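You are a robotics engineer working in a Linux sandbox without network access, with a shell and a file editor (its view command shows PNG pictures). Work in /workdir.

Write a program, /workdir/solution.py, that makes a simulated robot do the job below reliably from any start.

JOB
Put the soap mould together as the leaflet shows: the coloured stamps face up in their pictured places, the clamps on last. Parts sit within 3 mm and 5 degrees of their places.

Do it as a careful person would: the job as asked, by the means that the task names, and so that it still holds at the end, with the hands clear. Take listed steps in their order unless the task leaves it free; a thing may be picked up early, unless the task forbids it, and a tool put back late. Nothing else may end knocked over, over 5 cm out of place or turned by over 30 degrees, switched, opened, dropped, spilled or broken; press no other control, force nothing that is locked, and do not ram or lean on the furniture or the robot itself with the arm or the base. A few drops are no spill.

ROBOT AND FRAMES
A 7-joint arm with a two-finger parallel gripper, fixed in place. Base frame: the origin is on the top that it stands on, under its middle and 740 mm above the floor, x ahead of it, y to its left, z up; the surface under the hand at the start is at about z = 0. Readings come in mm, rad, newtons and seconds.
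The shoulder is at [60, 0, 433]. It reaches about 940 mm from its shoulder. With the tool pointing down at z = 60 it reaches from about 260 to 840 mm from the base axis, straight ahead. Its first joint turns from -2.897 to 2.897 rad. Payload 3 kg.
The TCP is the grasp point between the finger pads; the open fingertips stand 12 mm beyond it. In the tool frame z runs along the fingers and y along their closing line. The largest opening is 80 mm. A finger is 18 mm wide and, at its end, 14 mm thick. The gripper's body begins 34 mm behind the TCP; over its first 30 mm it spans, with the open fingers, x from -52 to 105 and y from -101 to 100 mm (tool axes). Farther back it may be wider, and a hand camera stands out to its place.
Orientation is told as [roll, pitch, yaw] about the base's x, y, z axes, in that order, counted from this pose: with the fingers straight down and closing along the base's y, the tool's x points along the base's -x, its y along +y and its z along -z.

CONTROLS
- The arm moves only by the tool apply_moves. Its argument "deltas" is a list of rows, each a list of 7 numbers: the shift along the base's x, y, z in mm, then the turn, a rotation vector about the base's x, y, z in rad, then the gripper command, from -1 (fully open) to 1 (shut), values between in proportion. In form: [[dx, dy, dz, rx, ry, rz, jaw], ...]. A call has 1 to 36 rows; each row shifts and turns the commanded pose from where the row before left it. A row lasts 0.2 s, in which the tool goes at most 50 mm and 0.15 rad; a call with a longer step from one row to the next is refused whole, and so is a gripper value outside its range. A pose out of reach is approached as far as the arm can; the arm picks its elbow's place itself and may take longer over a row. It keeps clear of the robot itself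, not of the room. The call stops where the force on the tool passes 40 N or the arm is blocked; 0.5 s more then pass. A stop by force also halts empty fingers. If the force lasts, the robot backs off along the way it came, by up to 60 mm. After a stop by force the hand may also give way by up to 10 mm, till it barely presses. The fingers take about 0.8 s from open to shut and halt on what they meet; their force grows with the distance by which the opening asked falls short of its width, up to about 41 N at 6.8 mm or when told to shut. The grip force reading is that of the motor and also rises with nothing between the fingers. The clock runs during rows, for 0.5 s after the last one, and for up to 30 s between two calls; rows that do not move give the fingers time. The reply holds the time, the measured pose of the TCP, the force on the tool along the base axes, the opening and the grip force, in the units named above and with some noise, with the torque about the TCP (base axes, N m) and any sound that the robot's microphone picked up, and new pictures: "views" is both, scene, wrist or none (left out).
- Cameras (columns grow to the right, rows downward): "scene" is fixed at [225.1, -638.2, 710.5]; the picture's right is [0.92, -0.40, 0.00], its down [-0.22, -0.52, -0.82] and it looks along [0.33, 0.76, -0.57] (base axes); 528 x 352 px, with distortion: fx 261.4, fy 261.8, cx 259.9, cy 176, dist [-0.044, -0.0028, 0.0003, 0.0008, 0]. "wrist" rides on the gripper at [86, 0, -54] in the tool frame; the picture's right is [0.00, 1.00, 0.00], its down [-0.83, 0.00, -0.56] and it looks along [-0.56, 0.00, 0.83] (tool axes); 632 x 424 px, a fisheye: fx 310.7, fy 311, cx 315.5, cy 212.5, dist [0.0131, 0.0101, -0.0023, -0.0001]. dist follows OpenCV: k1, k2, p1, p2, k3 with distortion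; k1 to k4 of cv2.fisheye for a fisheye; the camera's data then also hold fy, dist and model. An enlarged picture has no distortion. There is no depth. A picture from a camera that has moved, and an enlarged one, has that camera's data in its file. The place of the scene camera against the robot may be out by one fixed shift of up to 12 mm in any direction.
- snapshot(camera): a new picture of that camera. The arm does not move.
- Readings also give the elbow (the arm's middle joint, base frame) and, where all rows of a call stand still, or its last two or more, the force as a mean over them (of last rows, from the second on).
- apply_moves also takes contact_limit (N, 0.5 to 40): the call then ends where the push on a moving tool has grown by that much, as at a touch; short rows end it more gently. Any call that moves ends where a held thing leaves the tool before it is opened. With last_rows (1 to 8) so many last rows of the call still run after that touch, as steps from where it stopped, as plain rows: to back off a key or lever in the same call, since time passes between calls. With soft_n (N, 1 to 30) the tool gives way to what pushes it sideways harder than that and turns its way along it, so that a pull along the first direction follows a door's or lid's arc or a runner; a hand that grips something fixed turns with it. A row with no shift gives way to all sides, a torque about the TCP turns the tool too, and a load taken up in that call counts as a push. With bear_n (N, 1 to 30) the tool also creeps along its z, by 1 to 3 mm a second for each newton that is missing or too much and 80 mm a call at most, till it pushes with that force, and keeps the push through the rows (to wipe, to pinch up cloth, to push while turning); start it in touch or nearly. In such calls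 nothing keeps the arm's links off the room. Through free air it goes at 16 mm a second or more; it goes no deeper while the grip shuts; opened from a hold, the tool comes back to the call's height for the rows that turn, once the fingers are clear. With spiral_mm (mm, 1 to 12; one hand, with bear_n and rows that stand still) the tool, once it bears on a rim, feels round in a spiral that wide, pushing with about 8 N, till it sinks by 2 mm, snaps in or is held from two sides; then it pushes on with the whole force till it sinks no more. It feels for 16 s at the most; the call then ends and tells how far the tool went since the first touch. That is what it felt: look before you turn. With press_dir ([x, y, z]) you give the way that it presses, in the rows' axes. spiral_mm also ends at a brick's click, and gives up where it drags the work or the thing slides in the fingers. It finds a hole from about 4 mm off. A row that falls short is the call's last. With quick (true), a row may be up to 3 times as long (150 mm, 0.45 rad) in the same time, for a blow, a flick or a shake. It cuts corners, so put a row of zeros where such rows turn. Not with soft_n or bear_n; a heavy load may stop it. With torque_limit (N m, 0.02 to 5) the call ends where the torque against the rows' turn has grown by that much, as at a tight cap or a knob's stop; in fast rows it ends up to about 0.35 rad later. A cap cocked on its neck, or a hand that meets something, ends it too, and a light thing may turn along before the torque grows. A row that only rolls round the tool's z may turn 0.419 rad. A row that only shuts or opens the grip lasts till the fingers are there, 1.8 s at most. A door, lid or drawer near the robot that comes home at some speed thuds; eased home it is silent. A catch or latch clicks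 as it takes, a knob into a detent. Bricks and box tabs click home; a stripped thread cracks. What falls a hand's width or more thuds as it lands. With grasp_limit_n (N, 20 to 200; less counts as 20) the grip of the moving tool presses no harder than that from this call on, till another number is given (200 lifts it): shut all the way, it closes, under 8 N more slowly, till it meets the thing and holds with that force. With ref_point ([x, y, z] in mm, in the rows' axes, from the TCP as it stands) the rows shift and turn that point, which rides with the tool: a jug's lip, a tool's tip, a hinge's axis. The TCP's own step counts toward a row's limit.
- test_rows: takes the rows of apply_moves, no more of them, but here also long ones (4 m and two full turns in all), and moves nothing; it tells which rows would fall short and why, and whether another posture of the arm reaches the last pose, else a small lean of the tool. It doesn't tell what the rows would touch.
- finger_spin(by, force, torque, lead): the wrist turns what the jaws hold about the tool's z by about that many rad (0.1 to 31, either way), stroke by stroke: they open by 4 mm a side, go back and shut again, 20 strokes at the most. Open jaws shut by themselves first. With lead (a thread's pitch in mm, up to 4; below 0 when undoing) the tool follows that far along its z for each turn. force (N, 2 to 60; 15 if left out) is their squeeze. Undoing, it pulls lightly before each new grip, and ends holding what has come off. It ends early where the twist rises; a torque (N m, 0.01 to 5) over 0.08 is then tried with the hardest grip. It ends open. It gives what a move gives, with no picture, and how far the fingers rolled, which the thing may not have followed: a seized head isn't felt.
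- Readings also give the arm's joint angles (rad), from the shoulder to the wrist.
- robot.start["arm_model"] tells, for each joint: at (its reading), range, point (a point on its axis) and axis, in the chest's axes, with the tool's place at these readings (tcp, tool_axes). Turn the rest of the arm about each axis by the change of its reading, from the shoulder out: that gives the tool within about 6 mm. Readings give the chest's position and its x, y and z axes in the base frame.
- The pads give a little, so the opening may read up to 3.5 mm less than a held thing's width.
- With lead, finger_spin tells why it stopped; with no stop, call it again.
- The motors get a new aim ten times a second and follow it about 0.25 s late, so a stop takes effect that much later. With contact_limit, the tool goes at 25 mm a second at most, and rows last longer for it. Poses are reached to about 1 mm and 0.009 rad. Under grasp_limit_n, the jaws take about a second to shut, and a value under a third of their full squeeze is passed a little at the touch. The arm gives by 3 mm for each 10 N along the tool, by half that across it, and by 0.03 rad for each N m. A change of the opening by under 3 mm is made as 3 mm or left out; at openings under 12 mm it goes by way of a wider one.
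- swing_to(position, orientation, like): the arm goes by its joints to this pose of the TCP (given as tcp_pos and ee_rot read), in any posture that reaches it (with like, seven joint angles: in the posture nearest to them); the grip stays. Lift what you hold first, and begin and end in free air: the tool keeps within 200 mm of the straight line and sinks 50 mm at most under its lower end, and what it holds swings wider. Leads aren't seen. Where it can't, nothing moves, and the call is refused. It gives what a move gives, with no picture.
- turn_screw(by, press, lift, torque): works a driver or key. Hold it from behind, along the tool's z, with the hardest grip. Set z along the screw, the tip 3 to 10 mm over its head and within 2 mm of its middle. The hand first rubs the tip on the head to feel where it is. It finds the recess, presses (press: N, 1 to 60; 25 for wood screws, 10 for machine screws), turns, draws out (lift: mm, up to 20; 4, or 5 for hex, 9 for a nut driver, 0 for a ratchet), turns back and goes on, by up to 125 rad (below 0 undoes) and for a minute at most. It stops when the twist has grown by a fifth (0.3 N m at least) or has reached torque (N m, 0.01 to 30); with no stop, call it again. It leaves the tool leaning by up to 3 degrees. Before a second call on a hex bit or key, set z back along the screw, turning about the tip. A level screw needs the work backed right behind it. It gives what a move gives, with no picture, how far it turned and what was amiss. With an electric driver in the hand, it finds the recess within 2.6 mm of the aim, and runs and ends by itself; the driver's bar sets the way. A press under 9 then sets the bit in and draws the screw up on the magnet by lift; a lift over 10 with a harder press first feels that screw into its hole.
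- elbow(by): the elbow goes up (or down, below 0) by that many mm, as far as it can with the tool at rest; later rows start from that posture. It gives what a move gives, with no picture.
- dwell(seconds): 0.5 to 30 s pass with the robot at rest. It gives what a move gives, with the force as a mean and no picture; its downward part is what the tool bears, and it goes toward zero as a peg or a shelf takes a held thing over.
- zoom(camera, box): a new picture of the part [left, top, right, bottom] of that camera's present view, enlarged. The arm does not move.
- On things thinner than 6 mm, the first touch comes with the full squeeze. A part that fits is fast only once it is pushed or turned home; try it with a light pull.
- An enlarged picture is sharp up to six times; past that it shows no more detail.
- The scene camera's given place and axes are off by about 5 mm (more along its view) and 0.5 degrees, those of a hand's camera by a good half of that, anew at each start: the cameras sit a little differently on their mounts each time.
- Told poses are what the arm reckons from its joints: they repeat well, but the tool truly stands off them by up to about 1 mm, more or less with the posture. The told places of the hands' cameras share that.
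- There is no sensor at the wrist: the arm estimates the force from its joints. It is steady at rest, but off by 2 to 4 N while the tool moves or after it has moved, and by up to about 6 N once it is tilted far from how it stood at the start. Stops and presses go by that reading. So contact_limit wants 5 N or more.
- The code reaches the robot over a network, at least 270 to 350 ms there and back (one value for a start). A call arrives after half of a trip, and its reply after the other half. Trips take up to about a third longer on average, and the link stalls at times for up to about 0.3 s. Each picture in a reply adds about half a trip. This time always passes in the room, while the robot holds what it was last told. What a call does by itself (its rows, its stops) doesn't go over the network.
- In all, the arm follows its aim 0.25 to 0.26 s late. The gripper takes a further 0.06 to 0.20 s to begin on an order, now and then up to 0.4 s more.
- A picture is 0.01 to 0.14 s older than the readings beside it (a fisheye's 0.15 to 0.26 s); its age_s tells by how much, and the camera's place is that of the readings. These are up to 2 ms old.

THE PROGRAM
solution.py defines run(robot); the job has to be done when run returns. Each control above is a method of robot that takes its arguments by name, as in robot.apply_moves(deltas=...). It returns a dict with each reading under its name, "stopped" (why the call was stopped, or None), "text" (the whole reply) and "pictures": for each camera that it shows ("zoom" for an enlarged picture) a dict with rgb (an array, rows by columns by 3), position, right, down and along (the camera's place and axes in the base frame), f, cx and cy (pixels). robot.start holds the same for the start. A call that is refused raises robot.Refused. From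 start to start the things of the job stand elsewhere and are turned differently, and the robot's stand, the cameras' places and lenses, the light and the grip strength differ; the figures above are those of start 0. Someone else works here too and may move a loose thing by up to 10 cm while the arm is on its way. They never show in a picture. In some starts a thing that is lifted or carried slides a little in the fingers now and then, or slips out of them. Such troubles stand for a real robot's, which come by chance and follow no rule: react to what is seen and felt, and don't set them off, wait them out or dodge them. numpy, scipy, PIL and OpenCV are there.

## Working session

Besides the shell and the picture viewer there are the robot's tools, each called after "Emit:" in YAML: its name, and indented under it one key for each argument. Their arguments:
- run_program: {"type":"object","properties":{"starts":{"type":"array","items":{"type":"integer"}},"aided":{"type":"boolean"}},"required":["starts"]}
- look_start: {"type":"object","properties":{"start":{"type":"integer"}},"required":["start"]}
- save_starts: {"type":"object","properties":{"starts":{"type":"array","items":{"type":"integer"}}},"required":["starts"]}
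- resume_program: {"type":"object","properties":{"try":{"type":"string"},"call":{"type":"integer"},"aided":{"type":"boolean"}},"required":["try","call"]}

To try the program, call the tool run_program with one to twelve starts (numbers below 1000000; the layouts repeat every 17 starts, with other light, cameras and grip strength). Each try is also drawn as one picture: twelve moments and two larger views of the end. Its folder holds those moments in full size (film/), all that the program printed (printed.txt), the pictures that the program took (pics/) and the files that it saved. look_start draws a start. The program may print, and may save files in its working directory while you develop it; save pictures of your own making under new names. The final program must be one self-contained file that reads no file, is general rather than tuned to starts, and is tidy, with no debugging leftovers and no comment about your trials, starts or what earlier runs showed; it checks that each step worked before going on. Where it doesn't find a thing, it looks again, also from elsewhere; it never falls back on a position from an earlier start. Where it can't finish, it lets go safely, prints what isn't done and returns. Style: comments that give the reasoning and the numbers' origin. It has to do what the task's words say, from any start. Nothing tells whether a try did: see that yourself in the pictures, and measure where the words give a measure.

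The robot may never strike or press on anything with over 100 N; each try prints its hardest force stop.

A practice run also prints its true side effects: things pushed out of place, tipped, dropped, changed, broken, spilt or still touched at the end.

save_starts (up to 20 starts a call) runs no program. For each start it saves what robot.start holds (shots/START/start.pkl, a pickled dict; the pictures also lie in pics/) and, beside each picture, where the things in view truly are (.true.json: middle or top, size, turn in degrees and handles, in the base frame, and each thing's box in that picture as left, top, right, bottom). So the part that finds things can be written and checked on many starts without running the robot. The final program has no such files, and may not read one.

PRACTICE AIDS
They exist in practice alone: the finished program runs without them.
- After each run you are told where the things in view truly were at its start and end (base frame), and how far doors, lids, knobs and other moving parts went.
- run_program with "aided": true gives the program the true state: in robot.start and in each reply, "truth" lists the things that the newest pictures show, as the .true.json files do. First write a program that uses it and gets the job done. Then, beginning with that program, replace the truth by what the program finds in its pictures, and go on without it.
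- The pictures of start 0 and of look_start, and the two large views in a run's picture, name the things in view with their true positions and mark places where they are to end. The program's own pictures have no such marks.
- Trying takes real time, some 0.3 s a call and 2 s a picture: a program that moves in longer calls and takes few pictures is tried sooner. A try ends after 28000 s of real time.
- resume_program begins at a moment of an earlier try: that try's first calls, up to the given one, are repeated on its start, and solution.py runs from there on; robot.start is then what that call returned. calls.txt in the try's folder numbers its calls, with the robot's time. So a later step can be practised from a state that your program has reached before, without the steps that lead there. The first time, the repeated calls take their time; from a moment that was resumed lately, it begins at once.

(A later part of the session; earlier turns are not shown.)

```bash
        agreed = calibrate(base, close + best_views(base, views, room.things, 3), room.things)
        LOG(f'cal {agreed:.2f}', base.pose[:3, 3], TW(np.eye(4), self.camera.offset))
        if agreed < .5:
            raise Trouble('the views of the base disagree')
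        self.base = base
        room.things.append(base)
        self.scan(views + close, room.area())

    def scan(self, views, area):
        """Adds to the room what the views show of the missing things, upright ones first."""
        room = self.room
        room.find_parts(views, area, [3], [2])
        room.find_rests(views, area)
        if room.missing:
            room.find_parts(views, area, [0], [1, 0])
        LOG('  scan: missing', [colour or kind for kind, colour in room.missing])

    def search(self, place):
        """Looks from closer by for a part that suits the place: where one was last, at the rests, then all over."""
        room = self.room
        spots = [from_polar(radius, bearing * DEG, 0) for radius, step in ((260, 60), (490, 32), (720, 22))
                 for bearing in range(-120, 121, step)]
        first = [self.last_seen[place.name]] if place.name in self.last_seen else []
        first += [rest.pose[:3, 3] for kind in SLOTS for rest in room.all(kind) if place.kind != 'stamp']
        spots = first + sorted((spot for spot in spots if room.inside(spot) > 40),
                               key=lambda spot: np.linalg.norm(spot - (first or [self.base.pose[:3, 3]])[0]))
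        for spot in spots:
            points = np.array([[x, y, 0] for x in (-90, 90) for y in (-90, 90)]) + [*spot[:2], 10]
            views = []
            for twists in ((0, 180), (90, -90)):
                with contextlib.suppress(Trouble):
                    views.append(self.look_at(points, 270, twists))
                    room.forget_what_has_gone(views[-1])
            self.scan(views, Area(spot[:2] - 270, spot[:2] + 270))
            if room.loose(place.kind, place.colour):
                return
        raise Trouble(f'no {place.name} is to be seen')

    def inspect(self, part):
        """Takes a close look, and returns the part as it then appears."""
        room = self.room
        view = self.look_at(apply(part.pose, corners_of(part.shape, 12)), 210)
        seen, score = reconsider(part, view, room.without(part))
        LOG(f'  inspect {seen.name} {score:.2f}', TW(part.pose, seen.pose))
        self.forget(part)
        if score > SURE:
            rivals = room.loose(seen.kind, seen.colour)
            if (seen.kind, seen.colour) not in room.missing and rivals:
                self.forget(rivals[-1])
            if (seen.kind, seen.colour) in room.missing:
                room.things.append(seen)
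        known = len(room.things)
        room.forget_what_has_gone(view)
        if score <= SURE or len(room.things) < known:
            self.scan([view], Area(part.pose[:2, 3] - 250, part.pose[:2, 3] + 250))
        if seen not in room.things or seen.kind != part.kind:
            raise Trouble(f'the {part.name} is not where it was')
        if seen.kind == 'stamp' and abs(seen.pose[2, 2]) > .7:
            close = self.enlarge(view, apply(seen.pose, corners_of(seen.shape)))
            weigh(seen, [view, close], room.without(seen), (2, 1), level_unknown(seen, 2, .02, 1, .02))
            turn_to_motif(seen, close)
        return seen

    # ------------------------------------------------------------ taking

    def pick(self, plan):
        arm, part, grip = self.arm, plan.part, plan.grip
        arm.opening = grip.width + 2 * ROOM_TO_TAKE
        self.descend(plan.fetch)
        before = part.pose
        score = weigh(part, [self.look()], self.room.without(part), (5, 2.5, 1.2), level_unknown(part, 2, .03, 1, .01))
        LOG(f'  near {score:.2f}', TW(before, part.pose))
        if score < SURE:
            self.last_seen[part.name], part.pose = before[:3, 3], before
            raise Trouble(f'the {part.name} is not under the hand')
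        tool = part.pose @ grip.tool
        tool[2, 3] += max(0, .6 - lowest(finger_boxes(arm.opening).at(tool)))
        self.settle_on(shifted(tool, [0, 0, min(grip.bite + 8, arm.aim[2, 3] - tool[2, 3])]))
        stopped = arm.move(tool, step=10, contact_limit=TOUCH + 3)
        if stopped and arm.pose[2, 3] - tool[2, 3] > 2:
            raise Trouble(f'the fingers met something on the way to the {part.name}: {stopped}')
        arm.set_opening(0)
        LOG('  width', arm.width)
        # The pads give, so the opening reads up to 3.5 mm under the part's width.
        if not -min(3.6, grip.width / 2) < arm.width - grip.width < 1.5:
            arm.set_opening(grip.width + 2 * ROOM_TO_TAKE)
            raise Trouble(f'the fingers missed the {part.name}')
        self.held, self.grip = part, grip
        part.ride(arm)
        self.withdraw()

    # ------------------------------------------------------------ measuring

    def measure_held(self, view):
        """Finds the part in the fingers, where it may have slid or turned between the pads."""
        held, others = self.held, self.room.without(self.held)
        across = abs(held.local[1, :3]) > .7
        sigma = np.r_[np.where(across, 1, 3), np.where(across, .05, .008)]

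        def trial(shift, sink, pivot):
            thing = Thing(held.kind, self.arm.pose @ pose((shift, 0, sink), turn(1, pivot * DEG)) @ held.local, held.colour)
            return weigh(thing, [view], others, (5, 2, 1), Unknown(thing, 'local', sigma)), thing

        score, best = trial(0, 0, 0)
        LOG(f'  held {score:.2f}', TW(held.pose, best.pose))
        if score < .62:
            # An other hold has to explain the picture clearly better to be believed.
            for shift, sink, pivot in itertools.product((0, -8, 8, -18, 18), (0, 6), (0, -10, 10, -25, 25)):
                other, thing = trial(shift, sink, pivot)
                if other - .05 > score:
                    score, best = other - .05, thing
            LOG(f'  held again {score:.2f}', TW(held.pose, best.pose))
        held.pose = best.pose
        return score

    def measure_mould(self, view, reaches, part=None):
        """Fits the base, all that sits on it and the held part to one picture.  Returns the base's score."""
        base, held = self.base, [self.held] * bool(self.held)
        seated = [thing for thing in self.room.things if thing.carrier is base and thing is not part]
        unknowns = [Unknown(base, 'local', [reaches[0] / 2, reaches[0] / 2, .7, .002, .002, reaches[0] / 400])]
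        for thing in seated:
            unknowns.append(Unknown(thing, 'local', [.3, .3, .15, .004, .001, .003]))
            unknowns[-1].prior = self.seat_of(thing)
        for thing in held:
            across = abs(thing.local[1, :3]) > .7
            unknowns.append(Unknown(thing, 'local', np.r_[np.where(across, 1, 1.5), np.where(across, .03, .008)]))
        if part:
            unknowns.append(Unknown(part, 'local', [2, 2, 3, .05, .05, .03]))
        things = [base] + seated + held + [part] * bool(part)
        probes = fit(things, [view], unknowns, self.room.without(*things), reaches)
        SAVE(view, probes)
        return evidence(part or base, [view], things, probes)[0]

    def seat_of(self, part):
        """The pose, in the base's frame, of the part's place, turned the way the part is."""
        place = next(place for place in self.places if place.part is part)
        return min(place.poses, key=lambda seat: np.linalg.norm(twist_between(seat, part.local)[3:]))

    def locate_base(self, view):
        """Makes sure that the base is still where it was, else finds it again."""
        before = self.base.pose
        score = self.measure_mould(view, (6, 3, 1.5))
        LOG(f'  base {score:.2f}', TW(before, self.base.pose))
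        if score < .42:
            views = [self.look_at(apply(before, corners_of(self.base.shape)), 380, twists) for twists in ((0, 180), (90, -90))]
            found = self.room.find_base(views)
            self.base.pose = before if found is None else found
            raise Trouble('the base is not where it was')

    def misfit(self, part, seat):
        """How far the part's corners stand above, and beside, where they belong."""
        corners = corners_of(part.shape)
        off = apply(inverse(self.base.pose) @ part.pose, corners) - apply(seat, corners)
        return off[:, 2].max(), np.linalg.norm(off[:, :2], axis=1).max()

    # ------------------------------------------------------------ putting

    def bring(self, target):
        """Carries the held part down to just over the target, checking both on the way."""
        part = self.held
        for _ in range(3):
            way = self.planner.bring(part, self.grip, target, self.planner.obstacles(part))
            if not way:
                raise Trouble(f'the {part.name} cannot be brought there in this grip')
            if np.linalg.norm(twist_between(way.poses[-1], self.arm.pose) * [1, 1, 1, 100, 100, 100]) < 12:
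                break
            self.travel(way.poses[-1], way.joints)
            view = self.look()
            if self.measure_held(view) < SURE:
                raise Trouble(f'the {part.name} has shifted in the fingers')
            self.grip = Grip(inverse(part.local), self.grip.width, self.grip.bite)
            if target.place:
                seat = inverse(self.base.pose) @ target.pose
                self.locate_base(view)
                target.pose = self.base.pose @ seat
            way = self.planner.bring(part, self.grip, target, self.planner.obstacles(part)) or way
            break
        self.way = way
        self.check(self.arm.move(*way.poses[:0:-1], step=14))

    def lower(self, tool):
        """Goes down till the part, or a finger, bears on something."""
        self.arm.move(shifted(tool, [0, 0, -3]), step=5, contact_limit=TOUCH)
        self.check()

    def let_go(self):
        part = self.held
        part.ride(None)
        self.held = None
        self.arm.set_opening(self.grip.width + 2 * ROOM_TO_LEAVE)
        return part

    def set_down(self, target):
        part = self.held
        self.bring(target)
        self.settle_on(shifted(target.pose @ inverse(part.local), [0, 0, HOVER]))
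        self.lower(target.pose @ inverse(part.local))
        self.let_go()
        part.pose = shifted(part.pose, [0, 0, -lowest(part.hull)])
        self.withdraw()

    def seat(self, target):
        """Lowers the held part into its place; where it catches on a rim, it is lifted and measured again."""
        part, place, arm = self.held, target.place, self.arm
        seat = inverse(self.base.pose) @ target.pose
        self.bring(target)
        for along, across in NUDGES:
            def tool(height):
                return shifted(nudged(self.base.pose @ seat, [along, across, 0, 0, 0, 0]) @ inverse(part.local), [0, 0, height])

            self.settle_on(tool(place.depth + HOVER))
            view, before = self.look(), part.local
            self.measure_held(view)
            self.measure_mould(view, (3, 1.5, .9))
            LOG('  hover', TW(before, part.local))
            self.settle_on(tool(place.depth + 2))
            self.lower(tool(0))
            view = self.look()
            self.measure_held(view)
            self.measure_mould(view, (3, 1.5, .9))
            above, beside = self.misfit(part, seat)
            LOG(f'  peck {along, across} above {above:.1f} beside {beside:.1f}', TW(self.base.pose @ seat, part.pose), arm.reply['stopped'] and 'stop', arm.force)
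            # Once all its corners are well under the last rim, it can only go on to its seat.
            if above < min(place.depth * .7, place.guided + 4) and beside < 2.5:
                break
            self.check(arm.move(shifted(arm.aim, [0, 0, max(2, tool(place.depth + 3)[2, 3] - arm.aim[2, 3])]), step=8))
        else:
            raise Trouble(f'the {part.name} does not go in')
        self.let_go()
        self.check(arm.move(shifted(arm.aim, [0, 0, self.way.poses[1][2, 3] - arm.aim[2, 3]]), step=9))
        part.ride(self.base)
        part.local, place.part = seat, part
        self.confirm(place, self.look())
        self.withdraw()

    def confirm(self, place, view):
        """A part that the picture does not show in its seat counts as loose again."""
        part = place.part
        seat = self.seat_of(part)
        score = self.measure_mould(view, (4, 2, 1), part)
        above, beside = self.misfit(part, seat)
        LOG(f'  confirm {part.name} {score:.2f} above {above:.1f} beside {beside:.1f}')
        if score < .4 or above > 2.5 or beside > 2.5:
            part.ride(None)
            place.part = None
            raise Trouble(f'the {part.name} does not sit in its place')

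    # ------------------------------------------------------------ one place

    def targets(self, place):
        return [Target(self.base.pose @ seat, place) for seat in place.poses]

    def advance(self, place, refused):
        """Seats a part in the place, or else moves one to where it can be taken better."""
        planner = self.planner
        if not self.room.loose(place.kind, place.colour):
            self.search(place)
        parts = self.room.loose(place.kind, place.colour)
        if len(parts) > 1:
            plans = [planner.plan(part, self.targets(place), refused) for part in parts]
            parts = [parts[np.argmin([plan.cost if plan else np.inf for plan in plans])]]
        part = self.inspect(parts[0])
        plan = planner.plan(part, self.targets(place), refused)
        for rotations in (UPRIGHT, ON_END):
            plan = plan or planner.plan(part, planner.free_spots(part, rotations), refused)
        if not plan:
            raise Trouble(f'there is no way to take the {part.name}')
        LOG(f'  plan {plan.cost:.1f}', 'seat' if plan.target.place else 'table', plan.grip.tool[:3, 3], f'lean {np.degrees(np.arccos(-(part.pose @ plan.grip.tool)[2, 2])):.0f} bite', plan.grip.bite)
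        refused.append(plan.grip)
        self.pick(plan)
        if plan.target.place:
            self.seat(plan.target)
        else:
            self.set_down(plan.target)
            refused.clear()

    def put_away(self):
        """Frees the hand: what it holds goes on to a free patch of the table, the way up it is."""
        self.withdraw()
        if self.held:
            part = self.held
            up = np.argmax(abs(part.pose[2, :3]))
            rotation = (turn(1, -math.pi / 2), turn(0, math.pi / 2), np.eye(3))[up]
            rotation = turn(0, math.pi * (part.pose[2, up] < 0)) @ rotation
            obstacles = self.planner.obstacles(part)
            for target in self.planner.free_spots(part, [rotation]):
                if self.planner.bring(part, self.grip, target, obstacles):
                    return self.set_down(target)
            raise Trouble(f'there is nowhere to put the {part.name}')

    def fill(self, place, tries=10):
        refused = []
        for _ in range(tries):
            try:
                self.put_away()
                self.advance(place, refused)
            except Trouble as trouble:
                print(f'{place.name}: {trouble}')
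            if place.part:
                return True
        return False
E
cat > src/90_job.py <<'E'


def run(robot):
    assembler = Assembler(robot)
    assembler.survey()
    for place in assembler.places:
        LOG(place.name, f"t={assembler.arm.reply['t']:.0f}")
        if not assembler.fill(place):
            print('not done:', place.name)
            break
    assembler.put_away()
E
cat > src/95_debug.py <<'E'


np.set_printoptions(precision=1,suppress=True,linewidth=170)
_L=[]
def LOG(*a):
    _L.append(' '.join(str(x) for x in a)); open('log.txt','a').write(_L[-1]+'\n')
_print=print
def print(*a):
    LOG('!!',*a); _print(str(' '.join(map(str,a)))[:110])
def TW(a,b): return twist_between(a,b)*[1,1,1,57.3,57.3,57.3]
_N=[0]
def SAVE(view,probes,k=1.5):
    im=cv2.resize(view.rgb,None,fx=k,fy=k,interpolation=cv2.INTER_CUBIC)
    for p in probes:
        if p.view is view:
            for q,a in zip(view.project(apply(p.thing.pose,p.points)),p.agreed):
                cv2.circle(im,tuple(int(round(((x+.5)*k-.5)*8)) for x in q),8,(0,255,0) if a>.25 else (255,0,0),-1,cv2.LINE_AA,3)
    _N[0]+=1; cv2.imwrite(f'm{_N[0]}.jpg',im[...,::-1]); _L and open('log.txt','a').write(f'[m{_N[0]}]')
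E
sed -i 's/^import functools/import contextlib\nimport functools/' src/00_head.py
python3 - <<'E'
p='/workdir/tmp/dev.py'; s=open(p).read()
s=s.replace("np.set_printoptions(precision=2","print=_print; LOG=print\nnp.set_printoptions(precision=2"); open(p,'w').write(s)
E
cat > tmp/pl.py <<'E'
exec(open('/workdir/tmp/dev.py').read())
for n in map(int,sys.argv[1:]):
    vs,tr,st=survey(n); R=Room(); R.things=truth_things(tr); base=R.all('base')[0]
    vs[0].camera.table=table_colour(vs); R.find_table(vs)
    P=Planner(Kinematics(st),R,CT); t0=time.time(); out=[]; mx=0
    for step in leaflet_steps():
        for pl in step:
            c=R.loose(pl.kind,pl.colour)
            if not c: out.append(pl.name+':absent'); continue
            t1=time.time(); T=[Target(base.pose@p,pl) for p in pl.poses]
            plans=[P.plan(p,T) for p in c]; i=np.argmin([p.cost if p else 1e9 for p in plans]); part,plan=c[i],plans[i]
            for k in range(3):
                if plan: break
                for nm,rot in (('up',UPRIGHT),('end',ON_END)):
                    q=P.plan(part,P.free_spots(part,rot))
                    if q: break
                if not q: break
                out.append(f'{pl.name}>{nm}({q.cost:.0f})'); part.pose=q.target.pose; plan=P.plan(part,T)
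            mx=max(mx,time.time()-t1)
            if plan is None: out.append(pl.name+':NONE'); part.pose=T[0].pose
            else:
                g=plan.grip.tool; lean=round(np.degrees(np.arccos(-g[2,2]))); part.pose=plan.target.pose
                if plan.cost>10: out.append(f'{pl.name}:{plan.cost:.0f}:{lean}/{g[0,3]:.0f}/{plan.grip.bite:.0f}')
            part.ride(base)
    print(n%17,f'{time.time()-t0:.0f}s max {mx:.0f}',' '.join(out),flush=True)
E
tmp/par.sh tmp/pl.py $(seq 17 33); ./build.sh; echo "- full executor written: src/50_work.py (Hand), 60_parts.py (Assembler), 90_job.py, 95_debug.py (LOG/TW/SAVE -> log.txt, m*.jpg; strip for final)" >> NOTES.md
```

```text
0 2s max 0 
1 1s max 0 
2 1s max 0 
3 69s max 61 orange stamp:11:30/0/6 yellow stamp:11:30/-13/6 end>end(6) end>up(5) clamp>up(3) clamp>up(2) clamp>up(2) clamp:NONE
4 1s max 1 green stamp:NONE
5 1s max 0 
6 1s max 0 
7 2s max 1 orange stamp:NONE yellow stamp:14:40/0/6
8 1s max 0 
9 2s max 1 yellow stamp:11:40/0/6
10 2s max 0 clamp:11:30/78/10
11 2s max 1 yellow stamp:NONE
12 1s max 0 
13 1s max 0 
14 1s max 0 
15 3s max 2 end:NONE
16 1s max 0 
```

```bash
cd /workdir && wc -l src/*.py && cat build.sh && ls runs | tail -5
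```

```text
   19 src/00_head.py
  205 src/10_geometry.py
  159 src/15_parts.py
  227 src/20_vision.py
  198 src/25_search.py
  217 src/27_room.py
  134 src/30_arm.py
  224 src/40_plan.py
  107 src/50_work.py
  336 src/60_parts.py
   11 src/90_job.py
   18 src/95_debug.py
 1855 total
#!/bin/sh
# concatenates the sources; an optional argument replaces the job module (for experiments)
cd /workdir
if [ -n "$1" ]; then cat $(ls src/*.py | grep -v 90_) "$1" > solution.py; else cat src/*.py > solution.py; fi
016_start2
017_start13
017_start16
017_start5
017_start7
```

```bash
cd /workdir && cat src/00_head.py src/10_geometry.py src/15_parts.py
```

```text
"""Assembles the soap mould of the leaflet.

Everything is found with the hand camera: box models of the parts are fitted
to the edges in its pictures.  Lengths are in mm, angles in rad, and a pose is
a 4x4 matrix in the robot's base frame unless its name says otherwise.
"""
import contextlib
import functools
import itertools
import math

import cv2
import numpy as np
from scipy.optimize import least_squares
from scipy.spatial.transform import Rotation

DEG = math.pi / 180


# ---------------------------------------------------------------- geometry

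def pose(position=(0, 0, 0), rotation=None):
    result = np.eye(4)
    result[:3, 3] = position
    if rotation is not None:
        result[:3, :3] = rotation
    return result


def turn(axis, angle):
    """Rotation about the x (0), y (1) or z (2) axis."""
    i, j = (axis + 1) % 3, (axis + 2) % 3
    result = np.eye(3)
    result[i, i] = result[j, j] = math.cos(angle)
    result[j, i] = math.sin(angle)
    result[i, j] = -result[j, i]
    return result


def from_rotvec(vector):
    return cv2.Rodrigues(np.asarray(vector, float))[0]


def to_rotvec(rotation):
    return Rotation.from_matrix(rotation).as_rotvec()


def inverse(frame):
    return pose(-frame[:3, :3].T @ frame[:3, 3], frame[:3, :3].T)


def apply(frame, points):
    return np.asarray(points, float) @ frame[:3, :3].T + frame[:3, 3]


def shifted(frame, offset):
    return pose(frame[:3, 3] + offset, frame[:3, :3])


def nudged(frame, twist):
    """The frame after a shift and a turn given in its own axes."""
    return frame @ pose(twist[:3], from_rotvec(twist[3:]))


def twist_between(start, end):
    step = inverse(start) @ end
    return np.r_[step[:3, 3], to_rotvec(step[:3, :3])]


def yaw_of(frame):
    return math.atan2(frame[1, 0], frame[0, 0])


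def wrap(angle):
    return (angle + math.pi) % (2 * math.pi) - math.pi


def unit(vectors):
    return vectors / (np.linalg.norm(vectors, axis=-1, keepdims=True) + 1e-12)


class Boxes:
    """A set of oriented boxes: centres, axes (as columns) and half sizes."""

    def __init__(self, centre=(), axes=(), half=()):
        self.centre = np.asarray(centre, float).reshape(-1, 3)
        self.axes = np.asarray(axes, float).reshape(-1, 3, 3)
        self.half = np.asarray(half, float).reshape(-1, 3)

    @staticmethod
    def spanning(*ranges):
        """Upright boxes, each given as (x0, x1, y0, y1, z0, z1)."""
        ranges = np.array(ranges, float).reshape(-1, 3, 2)
        return Boxes(ranges.mean(2), [np.eye(3)] * len(ranges),
                     abs(ranges[..., 1] - ranges[..., 0]) / 2)

    def __add__(self, other):
        return Boxes(np.r_[self.centre, other.centre], np.r_[self.axes, other.axes],
                     np.r_[self.half, other.half])

    def __len__(self):
        return len(self.centre)

    def __getitem__(self, chosen):
        return Boxes(self.centre[chosen], self.axes[chosen], self.half[chosen])

    def at(self, frame):
        return Boxes(apply(frame, self.centre), frame[:3, :3] @ self.axes, self.half)

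    def grown(self, margin):
        return Boxes(self.centre, self.axes, self.half + margin)

    def hide(self, eye, points, slack=1.0):
        """Which of the points lie behind a box, as seen from the eye."""
        hidden = np.zeros(len(points), bool)
        rays = points - eye
        reach = np.linalg.norm(rays, axis=1)
        rays = rays / reach[:, None]
        for centre, axes, half in zip(self.centre, self.axes, self.half):
            to_box = centre - eye
            near = np.flatnonzero((to_box @ to_box - (rays @ to_box) ** 2 < half @ half) & ~hidden)
            if len(near):
                rate = 1 / (rays[near] @ axes + 1e-12)
                middle, spread = (to_box @ axes) * rate, half * abs(rate)
                enter, leave = (middle - spread).max(1), (middle + spread).min(1)
                hidden[near] = (enter < leave) & (leave > 0) & (enter < reach[near] - slack)
        return hidden

    def gap(self, other, far=60.0):
        """Least distance to the other boxes, by separating axes; below 0 where they overlap."""
        offset = other.centre[None] - self.centre[:, None]
        ours = np.linalg.norm(self.half, axis=1)[:, None]
        outside = abs(np.einsum('ijk,jkl->ijl', offset, other.axes)) - other.half
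        i, j = np.nonzero(np.linalg.norm(np.maximum(outside, 0), axis=2) < ours + far)
        if not len(i):
            return far
        a, b = self.axes[i].transpose(0, 2, 1), other.axes[j].transpose(0, 2, 1)
        crossed = np.cross(a[:, :, None], b[:, None]).reshape(-1, 9, 3)
        length = np.linalg.norm(crossed, axis=2, keepdims=True)
        crossed = np.where(length > 1e-3, crossed / np.maximum(length, 1e-3), a[:, :1])
        trial = np.concatenate([a, b, crossed], 1)
        apart = (abs(trial @ offset[i, j][..., None]) - abs(trial @ self.axes[i]) @ self.half[i][..., None]
                 - abs(trial @ other.axes[j]) @ other.half[j][..., None])
        return min(far, apart.max(1).min())


class Shape:
    """A block with rectangular cuts, centred on its own frame.

    It is divided into cells along all cutting planes; the edges, the solid
    boxes and a scatter of surface points all follow from those cells.
    """

    def __init__(self, size, cuts=(), rounding=0.0, marks=()):
        self.size = np.array(size, float)
        self.rounding = rounding
        self.hull = Boxes([0, 0, 0], np.eye(3), self.size / 2)
        cuts = np.array(cuts, float).reshape(-1, 3, 2)
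        planes = [np.unique(np.clip(np.r_[cuts[:, k].ravel(), -999, 999], -half, half).round(3))
                  for k, half in enumerate(self.size / 2)]
        middles = np.stack(np.meshgrid(*[(p[1:] + p[:-1]) / 2 for p in planes], indexing='ij'), -1)
        solid = np.ones(middles.shape[:3], bool)
        for cut in cuts:
            solid &= ~((middles > cut[:, 0]) & (middles < cut[:, 1])).all(-1)
        self._find_edges(planes, solid, marks)
        self._merge_cells(planes, solid)
        self._scatter_points(cuts)

    def _find_edges(self, planes, solid, marks):
        """An edge runs wherever one or three of the four cells round a grid line are solid."""
        padded, edges = np.pad(solid, 1), []
        for k in range(3):
            u, v = (k + 1) % 3, (k + 2) % 3
            cells = padded.transpose(u, v, k)
            for i, j in np.ndindex(len(planes[u]), len(planes[v])):
                rounds = [tuple(cells[i:i + 2, j:j + 2, n + 1].ravel()) for n in range(len(planes[k]) - 1)]
                first = 0
                for four, run in itertools.groupby(rounds):
                    last = first + len(list(run))
                    if sum(four) in (1, 3):
                        convex = sum(four) == 1
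                        odd = four.index(convex)
                        edge = np.zeros((5, 3))
                        edge[:2, u], edge[:2, v] = planes[u][i], planes[v][j]
                        edge[:2, k] = planes[k][[first, last]]
                        edge[4] = 1 if convex else -1
                        edge[2, u], edge[3, v] = edge[4, 0] * (1 - 2 * np.array(divmod(odd, 2)))
                        edges.append(edge)
                    first = last
        # Marks are printed lines on the top face.
        edges += [[a, b, (0, 0, 1), (0, 0, 1), (0, 0, 0)] for a, b in marks]
        edges = np.array(edges, float)
        self.edge_ends, self.edge_faces, self.edge_sense = edges[:, :2], edges[:, 2:4], edges[:, 4, 0]

    def _merge_cells(self, planes, solid):
        left, ranges = solid.copy(), []
        while left.any():
            low = np.argwhere(left)[0]
            high = low + 1
            for k in range(3):
                while high[k] < solid.shape[k]:
                    wider = high + np.eye(3, dtype=int)[k]
                    if not solid[tuple(map(slice, low, wider))].all():
                        break
                    high = wider
            left[tuple(map(slice, low, high))] = False
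            ranges.append([planes[k][[low[k], high[k]]] for k in range(3)])
        self.boxes = Boxes.spanning(*ranges)

    def _scatter_points(self, cuts):
        points, normals = [], []
        pitch = max(4.0, math.sqrt(np.prod(np.sort(self.size)[1:]) / 150))
        for k, sign in itertools.product(range(3), (-1, 1)):
            counts = np.maximum(1, (self.size / pitch).round().astype(int))
            lines = [((np.arange(n) + .5) / n - .5) * s for n, s in zip(counts, self.size)]
            lines[k] = [sign * self.size[k] / 2]
            face = np.array(list(itertools.product(*lines)))
            for cut in cuts:
                face = face[~((face > cut[:, 0] - 1) & (face < cut[:, 1] + 1)).all(1)]
            points.append(face)
            normals.append(np.tile(sign * np.eye(3)[k], (len(face), 1)))
        self.points, self.normals = np.concatenate(points), np.concatenate(normals)


# ---------------------------------------------------------------- the parts
# Sizes were measured in enlarged pictures.  A part's x runs along its length,
# and its z is up when it sits in the mould.

THROUGH = (-999, 999)
PLAY = 0.4                 # every groove is this much wider than its part, on each side
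MOULD_Y = 3.5              # the mould's middle lies behind the base's, away from the label
COLUMN, ROW = 56.0, 38.0   # pockets stand at x = 0 and +-COLUMN, y = +-ROW
SIDE_Y, END_X, CLAMP_X = 80.0, 88.0, 109.0
POCKET_DEPTH, GROOVE_DEPTH = 3.0, 8.0
SIDE_NOTCH, CLAMP_NOTCH = 10.0, 12.0


def slot(middle, width):
    return middle - width / 2 - PLAY, middle + width / 2 + PLAY


def rectangle(x0, x1, y0, y1, z):
    corners = [(x0, y0, z), (x1, y0, z), (x1, y1, z), (x0, y1, z)]
    return list(zip(corners, corners[1:] + corners[:1]))


def rest_shape(kind, length):
    return Shape((100, length, 20), [THROUGH + slot(y, w) + (SLOT_FLOOR - 10, 99) for y, w in SLOTS[kind]], 0.8)


# The rests' slots run along x: (y, thickness of the part that fits).
SLOTS = {'long rest': ((-96, 12), (-48, 12), (0, 4), (48, 12), (96, 12)),
         'short rest': ((-63, 4), (-21, 4), (21, 12), (63, 12))}
SLOT_FLOOR = 6.0
LABEL = (-50, 50, -104.5, -91.5)
SHAPES = {
    'base': Shape((280, 217, 24),
                  [slot(x, 36.4) + slot(MOULD_Y + y, 56.4) + (12 - POCKET_DEPTH, 99)
                   for x in (-COLUMN, 0, COLUMN) for y in (-ROW, ROW)]
                  + [slot(0, 254) + slot(MOULD_Y + y, 12) + (12 - GROOVE_DEPTH, 99) for y in (-SIDE_Y, SIDE_Y)],
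                  0.0, rectangle(*LABEL, 12)),
    'stamp': Shape((56, 36, 11), (), 0.5),      # +x points to the top of its motif
    # The grooves of sides and ends are in the +y face, which looks into the mould.
    'side': Shape((254, 12, 54),
                  [slot(s * END_X, 12) + (1 - PLAY, 99) + THROUGH for s in (-1, 1)]
                  + [slot(s * COLUMN / 2, 4) + (2 - PLAY, 99) + THROUGH for s in (-1, 1)]
                  + [slot(s * CLAMP_X, 12) + THROUGH + (27 - SIDE_NOTCH, 99) for s in (-1, 1)], 0.8),
    'end': Shape((158, 12, 46), [slot(0, 4) + (2 - PLAY, 99) + THROUGH], 0.8),
    'long divider': Shape((172, 4, 46), [slot(s * COLUMN / 2, 4) + THROUGH + (-PLAY, 99) for s in (-1, 1)], 0.8),
    'short divider': Shape((156, 4, 46), [slot(0, 4) + THROUGH + (-99, PLAY)], 0.8),
    'clamp': Shape((208, 12, 28), [slot(s * SIDE_Y, 12) + THROUGH + (-99, CLAMP_NOTCH - 14) for s in (-1, 1)], 0.8),
    'long rest': rest_shape('long rest', 228),
    'short rest': rest_shape('short rest', 162),
    'leaflet': Shape((420, 1, 303)),
}
# The leaflet's sheet against the middle of its foot line: it leans back by 31 degrees.
LEAFLET_LEAN = pose((0, 78, 135), turn(0, -31 * DEG))
# Its prop comes down 193 mm behind that line; it is drawn thick, since nothing can stand there.
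SHAPES['leaflet'].boxes += Boxes.spanning((-212, 212, 165, 200, 0, 190)).at(inverse(LEAFLET_LEAN))
MATERIAL_OF = {'base': 'wood', 'side': 'wood', 'end': 'wood', 'clamp': 'dark', 'long divider': 'white',
               'short divider': 'white', 'long rest': 'rest', 'short rest': 'rest', 'leaflet': 'white'}


class Thing:
    """Something in the room whose pose is known or supposed.  It may ride on the base or the arm."""

    def __init__(self, kind, frame, colour=None):
        self.kind, self.colour = kind, colour
        self.carrier, self.local = None, frame
        self.shape = SHAPES[kind]
        self.material = colour or MATERIAL_OF[kind]

    @property
    def pose(self):
        return self.local if self.carrier is None else self.carrier.pose @ self.local

    @pose.setter
    def pose(self, frame):
        self.local = frame if self.carrier is None else inverse(self.carrier.pose) @ frame

    def ride(self, carrier):
        frame, self.carrier = self.pose, carrier
        self.pose = frame

    @property
    def name(self):
        return f'{self.colour} {self.kind}' if self.colour else self.kind

    @property
    def boxes(self):
        return self.shape.boxes.at(self.pose)

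    @property
    def hull(self):
        return self.shape.hull.at(self.pose)


def boxes_of(things):
    return sum((thing.boxes for thing in things), Boxes())


# For each kind: its way from the first touch to its seat, and how far above the seat it is
# guided well enough to be let go, should the fingers meet a neighbour first.
TRAVEL_IN_SEAT = {'stamp': (POCKET_DEPTH, 0), 'side': (GROOVE_DEPTH, 0), 'end': (46, 0), 'long divider': (46, 0),
                  'short divider': (46, 0), 'clamp': (SIDE_NOTCH + CLAMP_NOTCH, 5)}
# Three motifs have a top: it is raised at these points (x, +-y) and flat at those opposite.
# The rose, the daisy and the waves look the same either way round.
MOTIF_MARKS = {'yellow': ((-7, 9), (-9, 8), (-11, 7.5)),        # the pear's belly
               'green': ((19, 2), (20, 2), (21, 1.8)),          # the sprig's top leaf
               'purple': ((12, 4), (15.5, 4), (19, 4))}         # the lavender's upper blossoms


class Place:
    """A seat in the mould, in the base's frame."""

    def __init__(self, kind, x, y, bottom, yaws, colour=None):
        self.kind, self.colour = kind, colour
        self.depth, self.guided = TRAVEL_IN_SEAT[kind]
        position = (x, MOULD_Y + y, 12 + bottom + SHAPES[kind].size[2] / 2)
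        self.poses = [pose(position, turn(2, yaw * DEG)) for yaw in yaws]
        if kind == 'end':                        # its groove runs right through, so either edge may be up
            self.poses.append(self.poses[0] @ pose(rotation=turn(1, math.pi)))
        self.name = f'{colour} {kind}' if colour else kind
        self.part = None


def leaflet_steps():
    """The seats in the leaflet's order, step by step.  Seen from the label, +x is right and +y is back."""
    stamps = [[Place('stamp', x, y, -POCKET_DEPTH, [90] if colour in MOTIF_MARKS else [90, -90], colour)
               for x, colour in zip((-COLUMN, 0, COLUMN), colours)]
              for y, colours in ((ROW, ('pink', 'orange', 'yellow')), (-ROW, ('green', 'purple', 'blue')))]
    return stamps + [
        [Place('side', 0, s * SIDE_Y, -GROOVE_DEPTH, [90 + s * 90]) for s in (1, -1)],
        [Place('end', s * END_X, 0, 0, [s * 90]) for s in (-1, 1)],
        [Place('long divider', 0, 0, 0, [0, 180])],
        [Place('short divider', s * COLUMN / 2, 0, 0, [90, -90]) for s in (-1, 1)],
        [Place('clamp', s * CLAMP_X, 0, 46 - SIDE_NOTCH - CLAMP_NOTCH, [90, -90]) for s in (-1, 1)]]


# ---------------------------------------------------------------- the hand
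# Outline in the tool frame (z along the fingers), from the data sheet and
# from enlarged scene pictures of the hand.

CAMERA_BOX = Boxes([93, 0, -66], turn(1, -34.2 * DEG), [14.5, 15, 14.5])
HAND_BODY = (Boxes.spanning((-21, 21, -101, 101, -48, -34), (-32, 32, -104, 104, -128, -48),
                            (-55, -29, -19, 19, -86, -46), (-46, 46, -94, 46, -200, -113))
             + Boxes([56, 0, -83], turn(1, -23 * DEG), [28, 8, 7]))


def finger_boxes(opening):
    """Pads (18 x 15 mm) and the outward cranks above them."""
    y = opening / 2
    return Boxes.spanning(*[(-x, x, s * (y + y0), s * (y + y1), z0, z1) for s in (-1, 1)
                            for x, y0, y1, z0, z1 in ((9, 0, 15, -7, 12), (9.5, 6, 21, -16, -7),
                                                      (10.5, 10, 27, -34, -16))])


STAND = Boxes.spanning((-200, 146, -130, 215, 64, 100),          # the plate that carries the robot
                       (-195, -135, 142, 202, 100, 1000))        # its pole
# The robot's foot: four crossed boxes make an octagon round the first joint, as wide as the arm keeps off it.
FOOT = Boxes([[60, 0, 270]] * 4, [turn(2, k * 45 * DEG) for k in range(4)], [[90, 37, 170]] * 4)
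```

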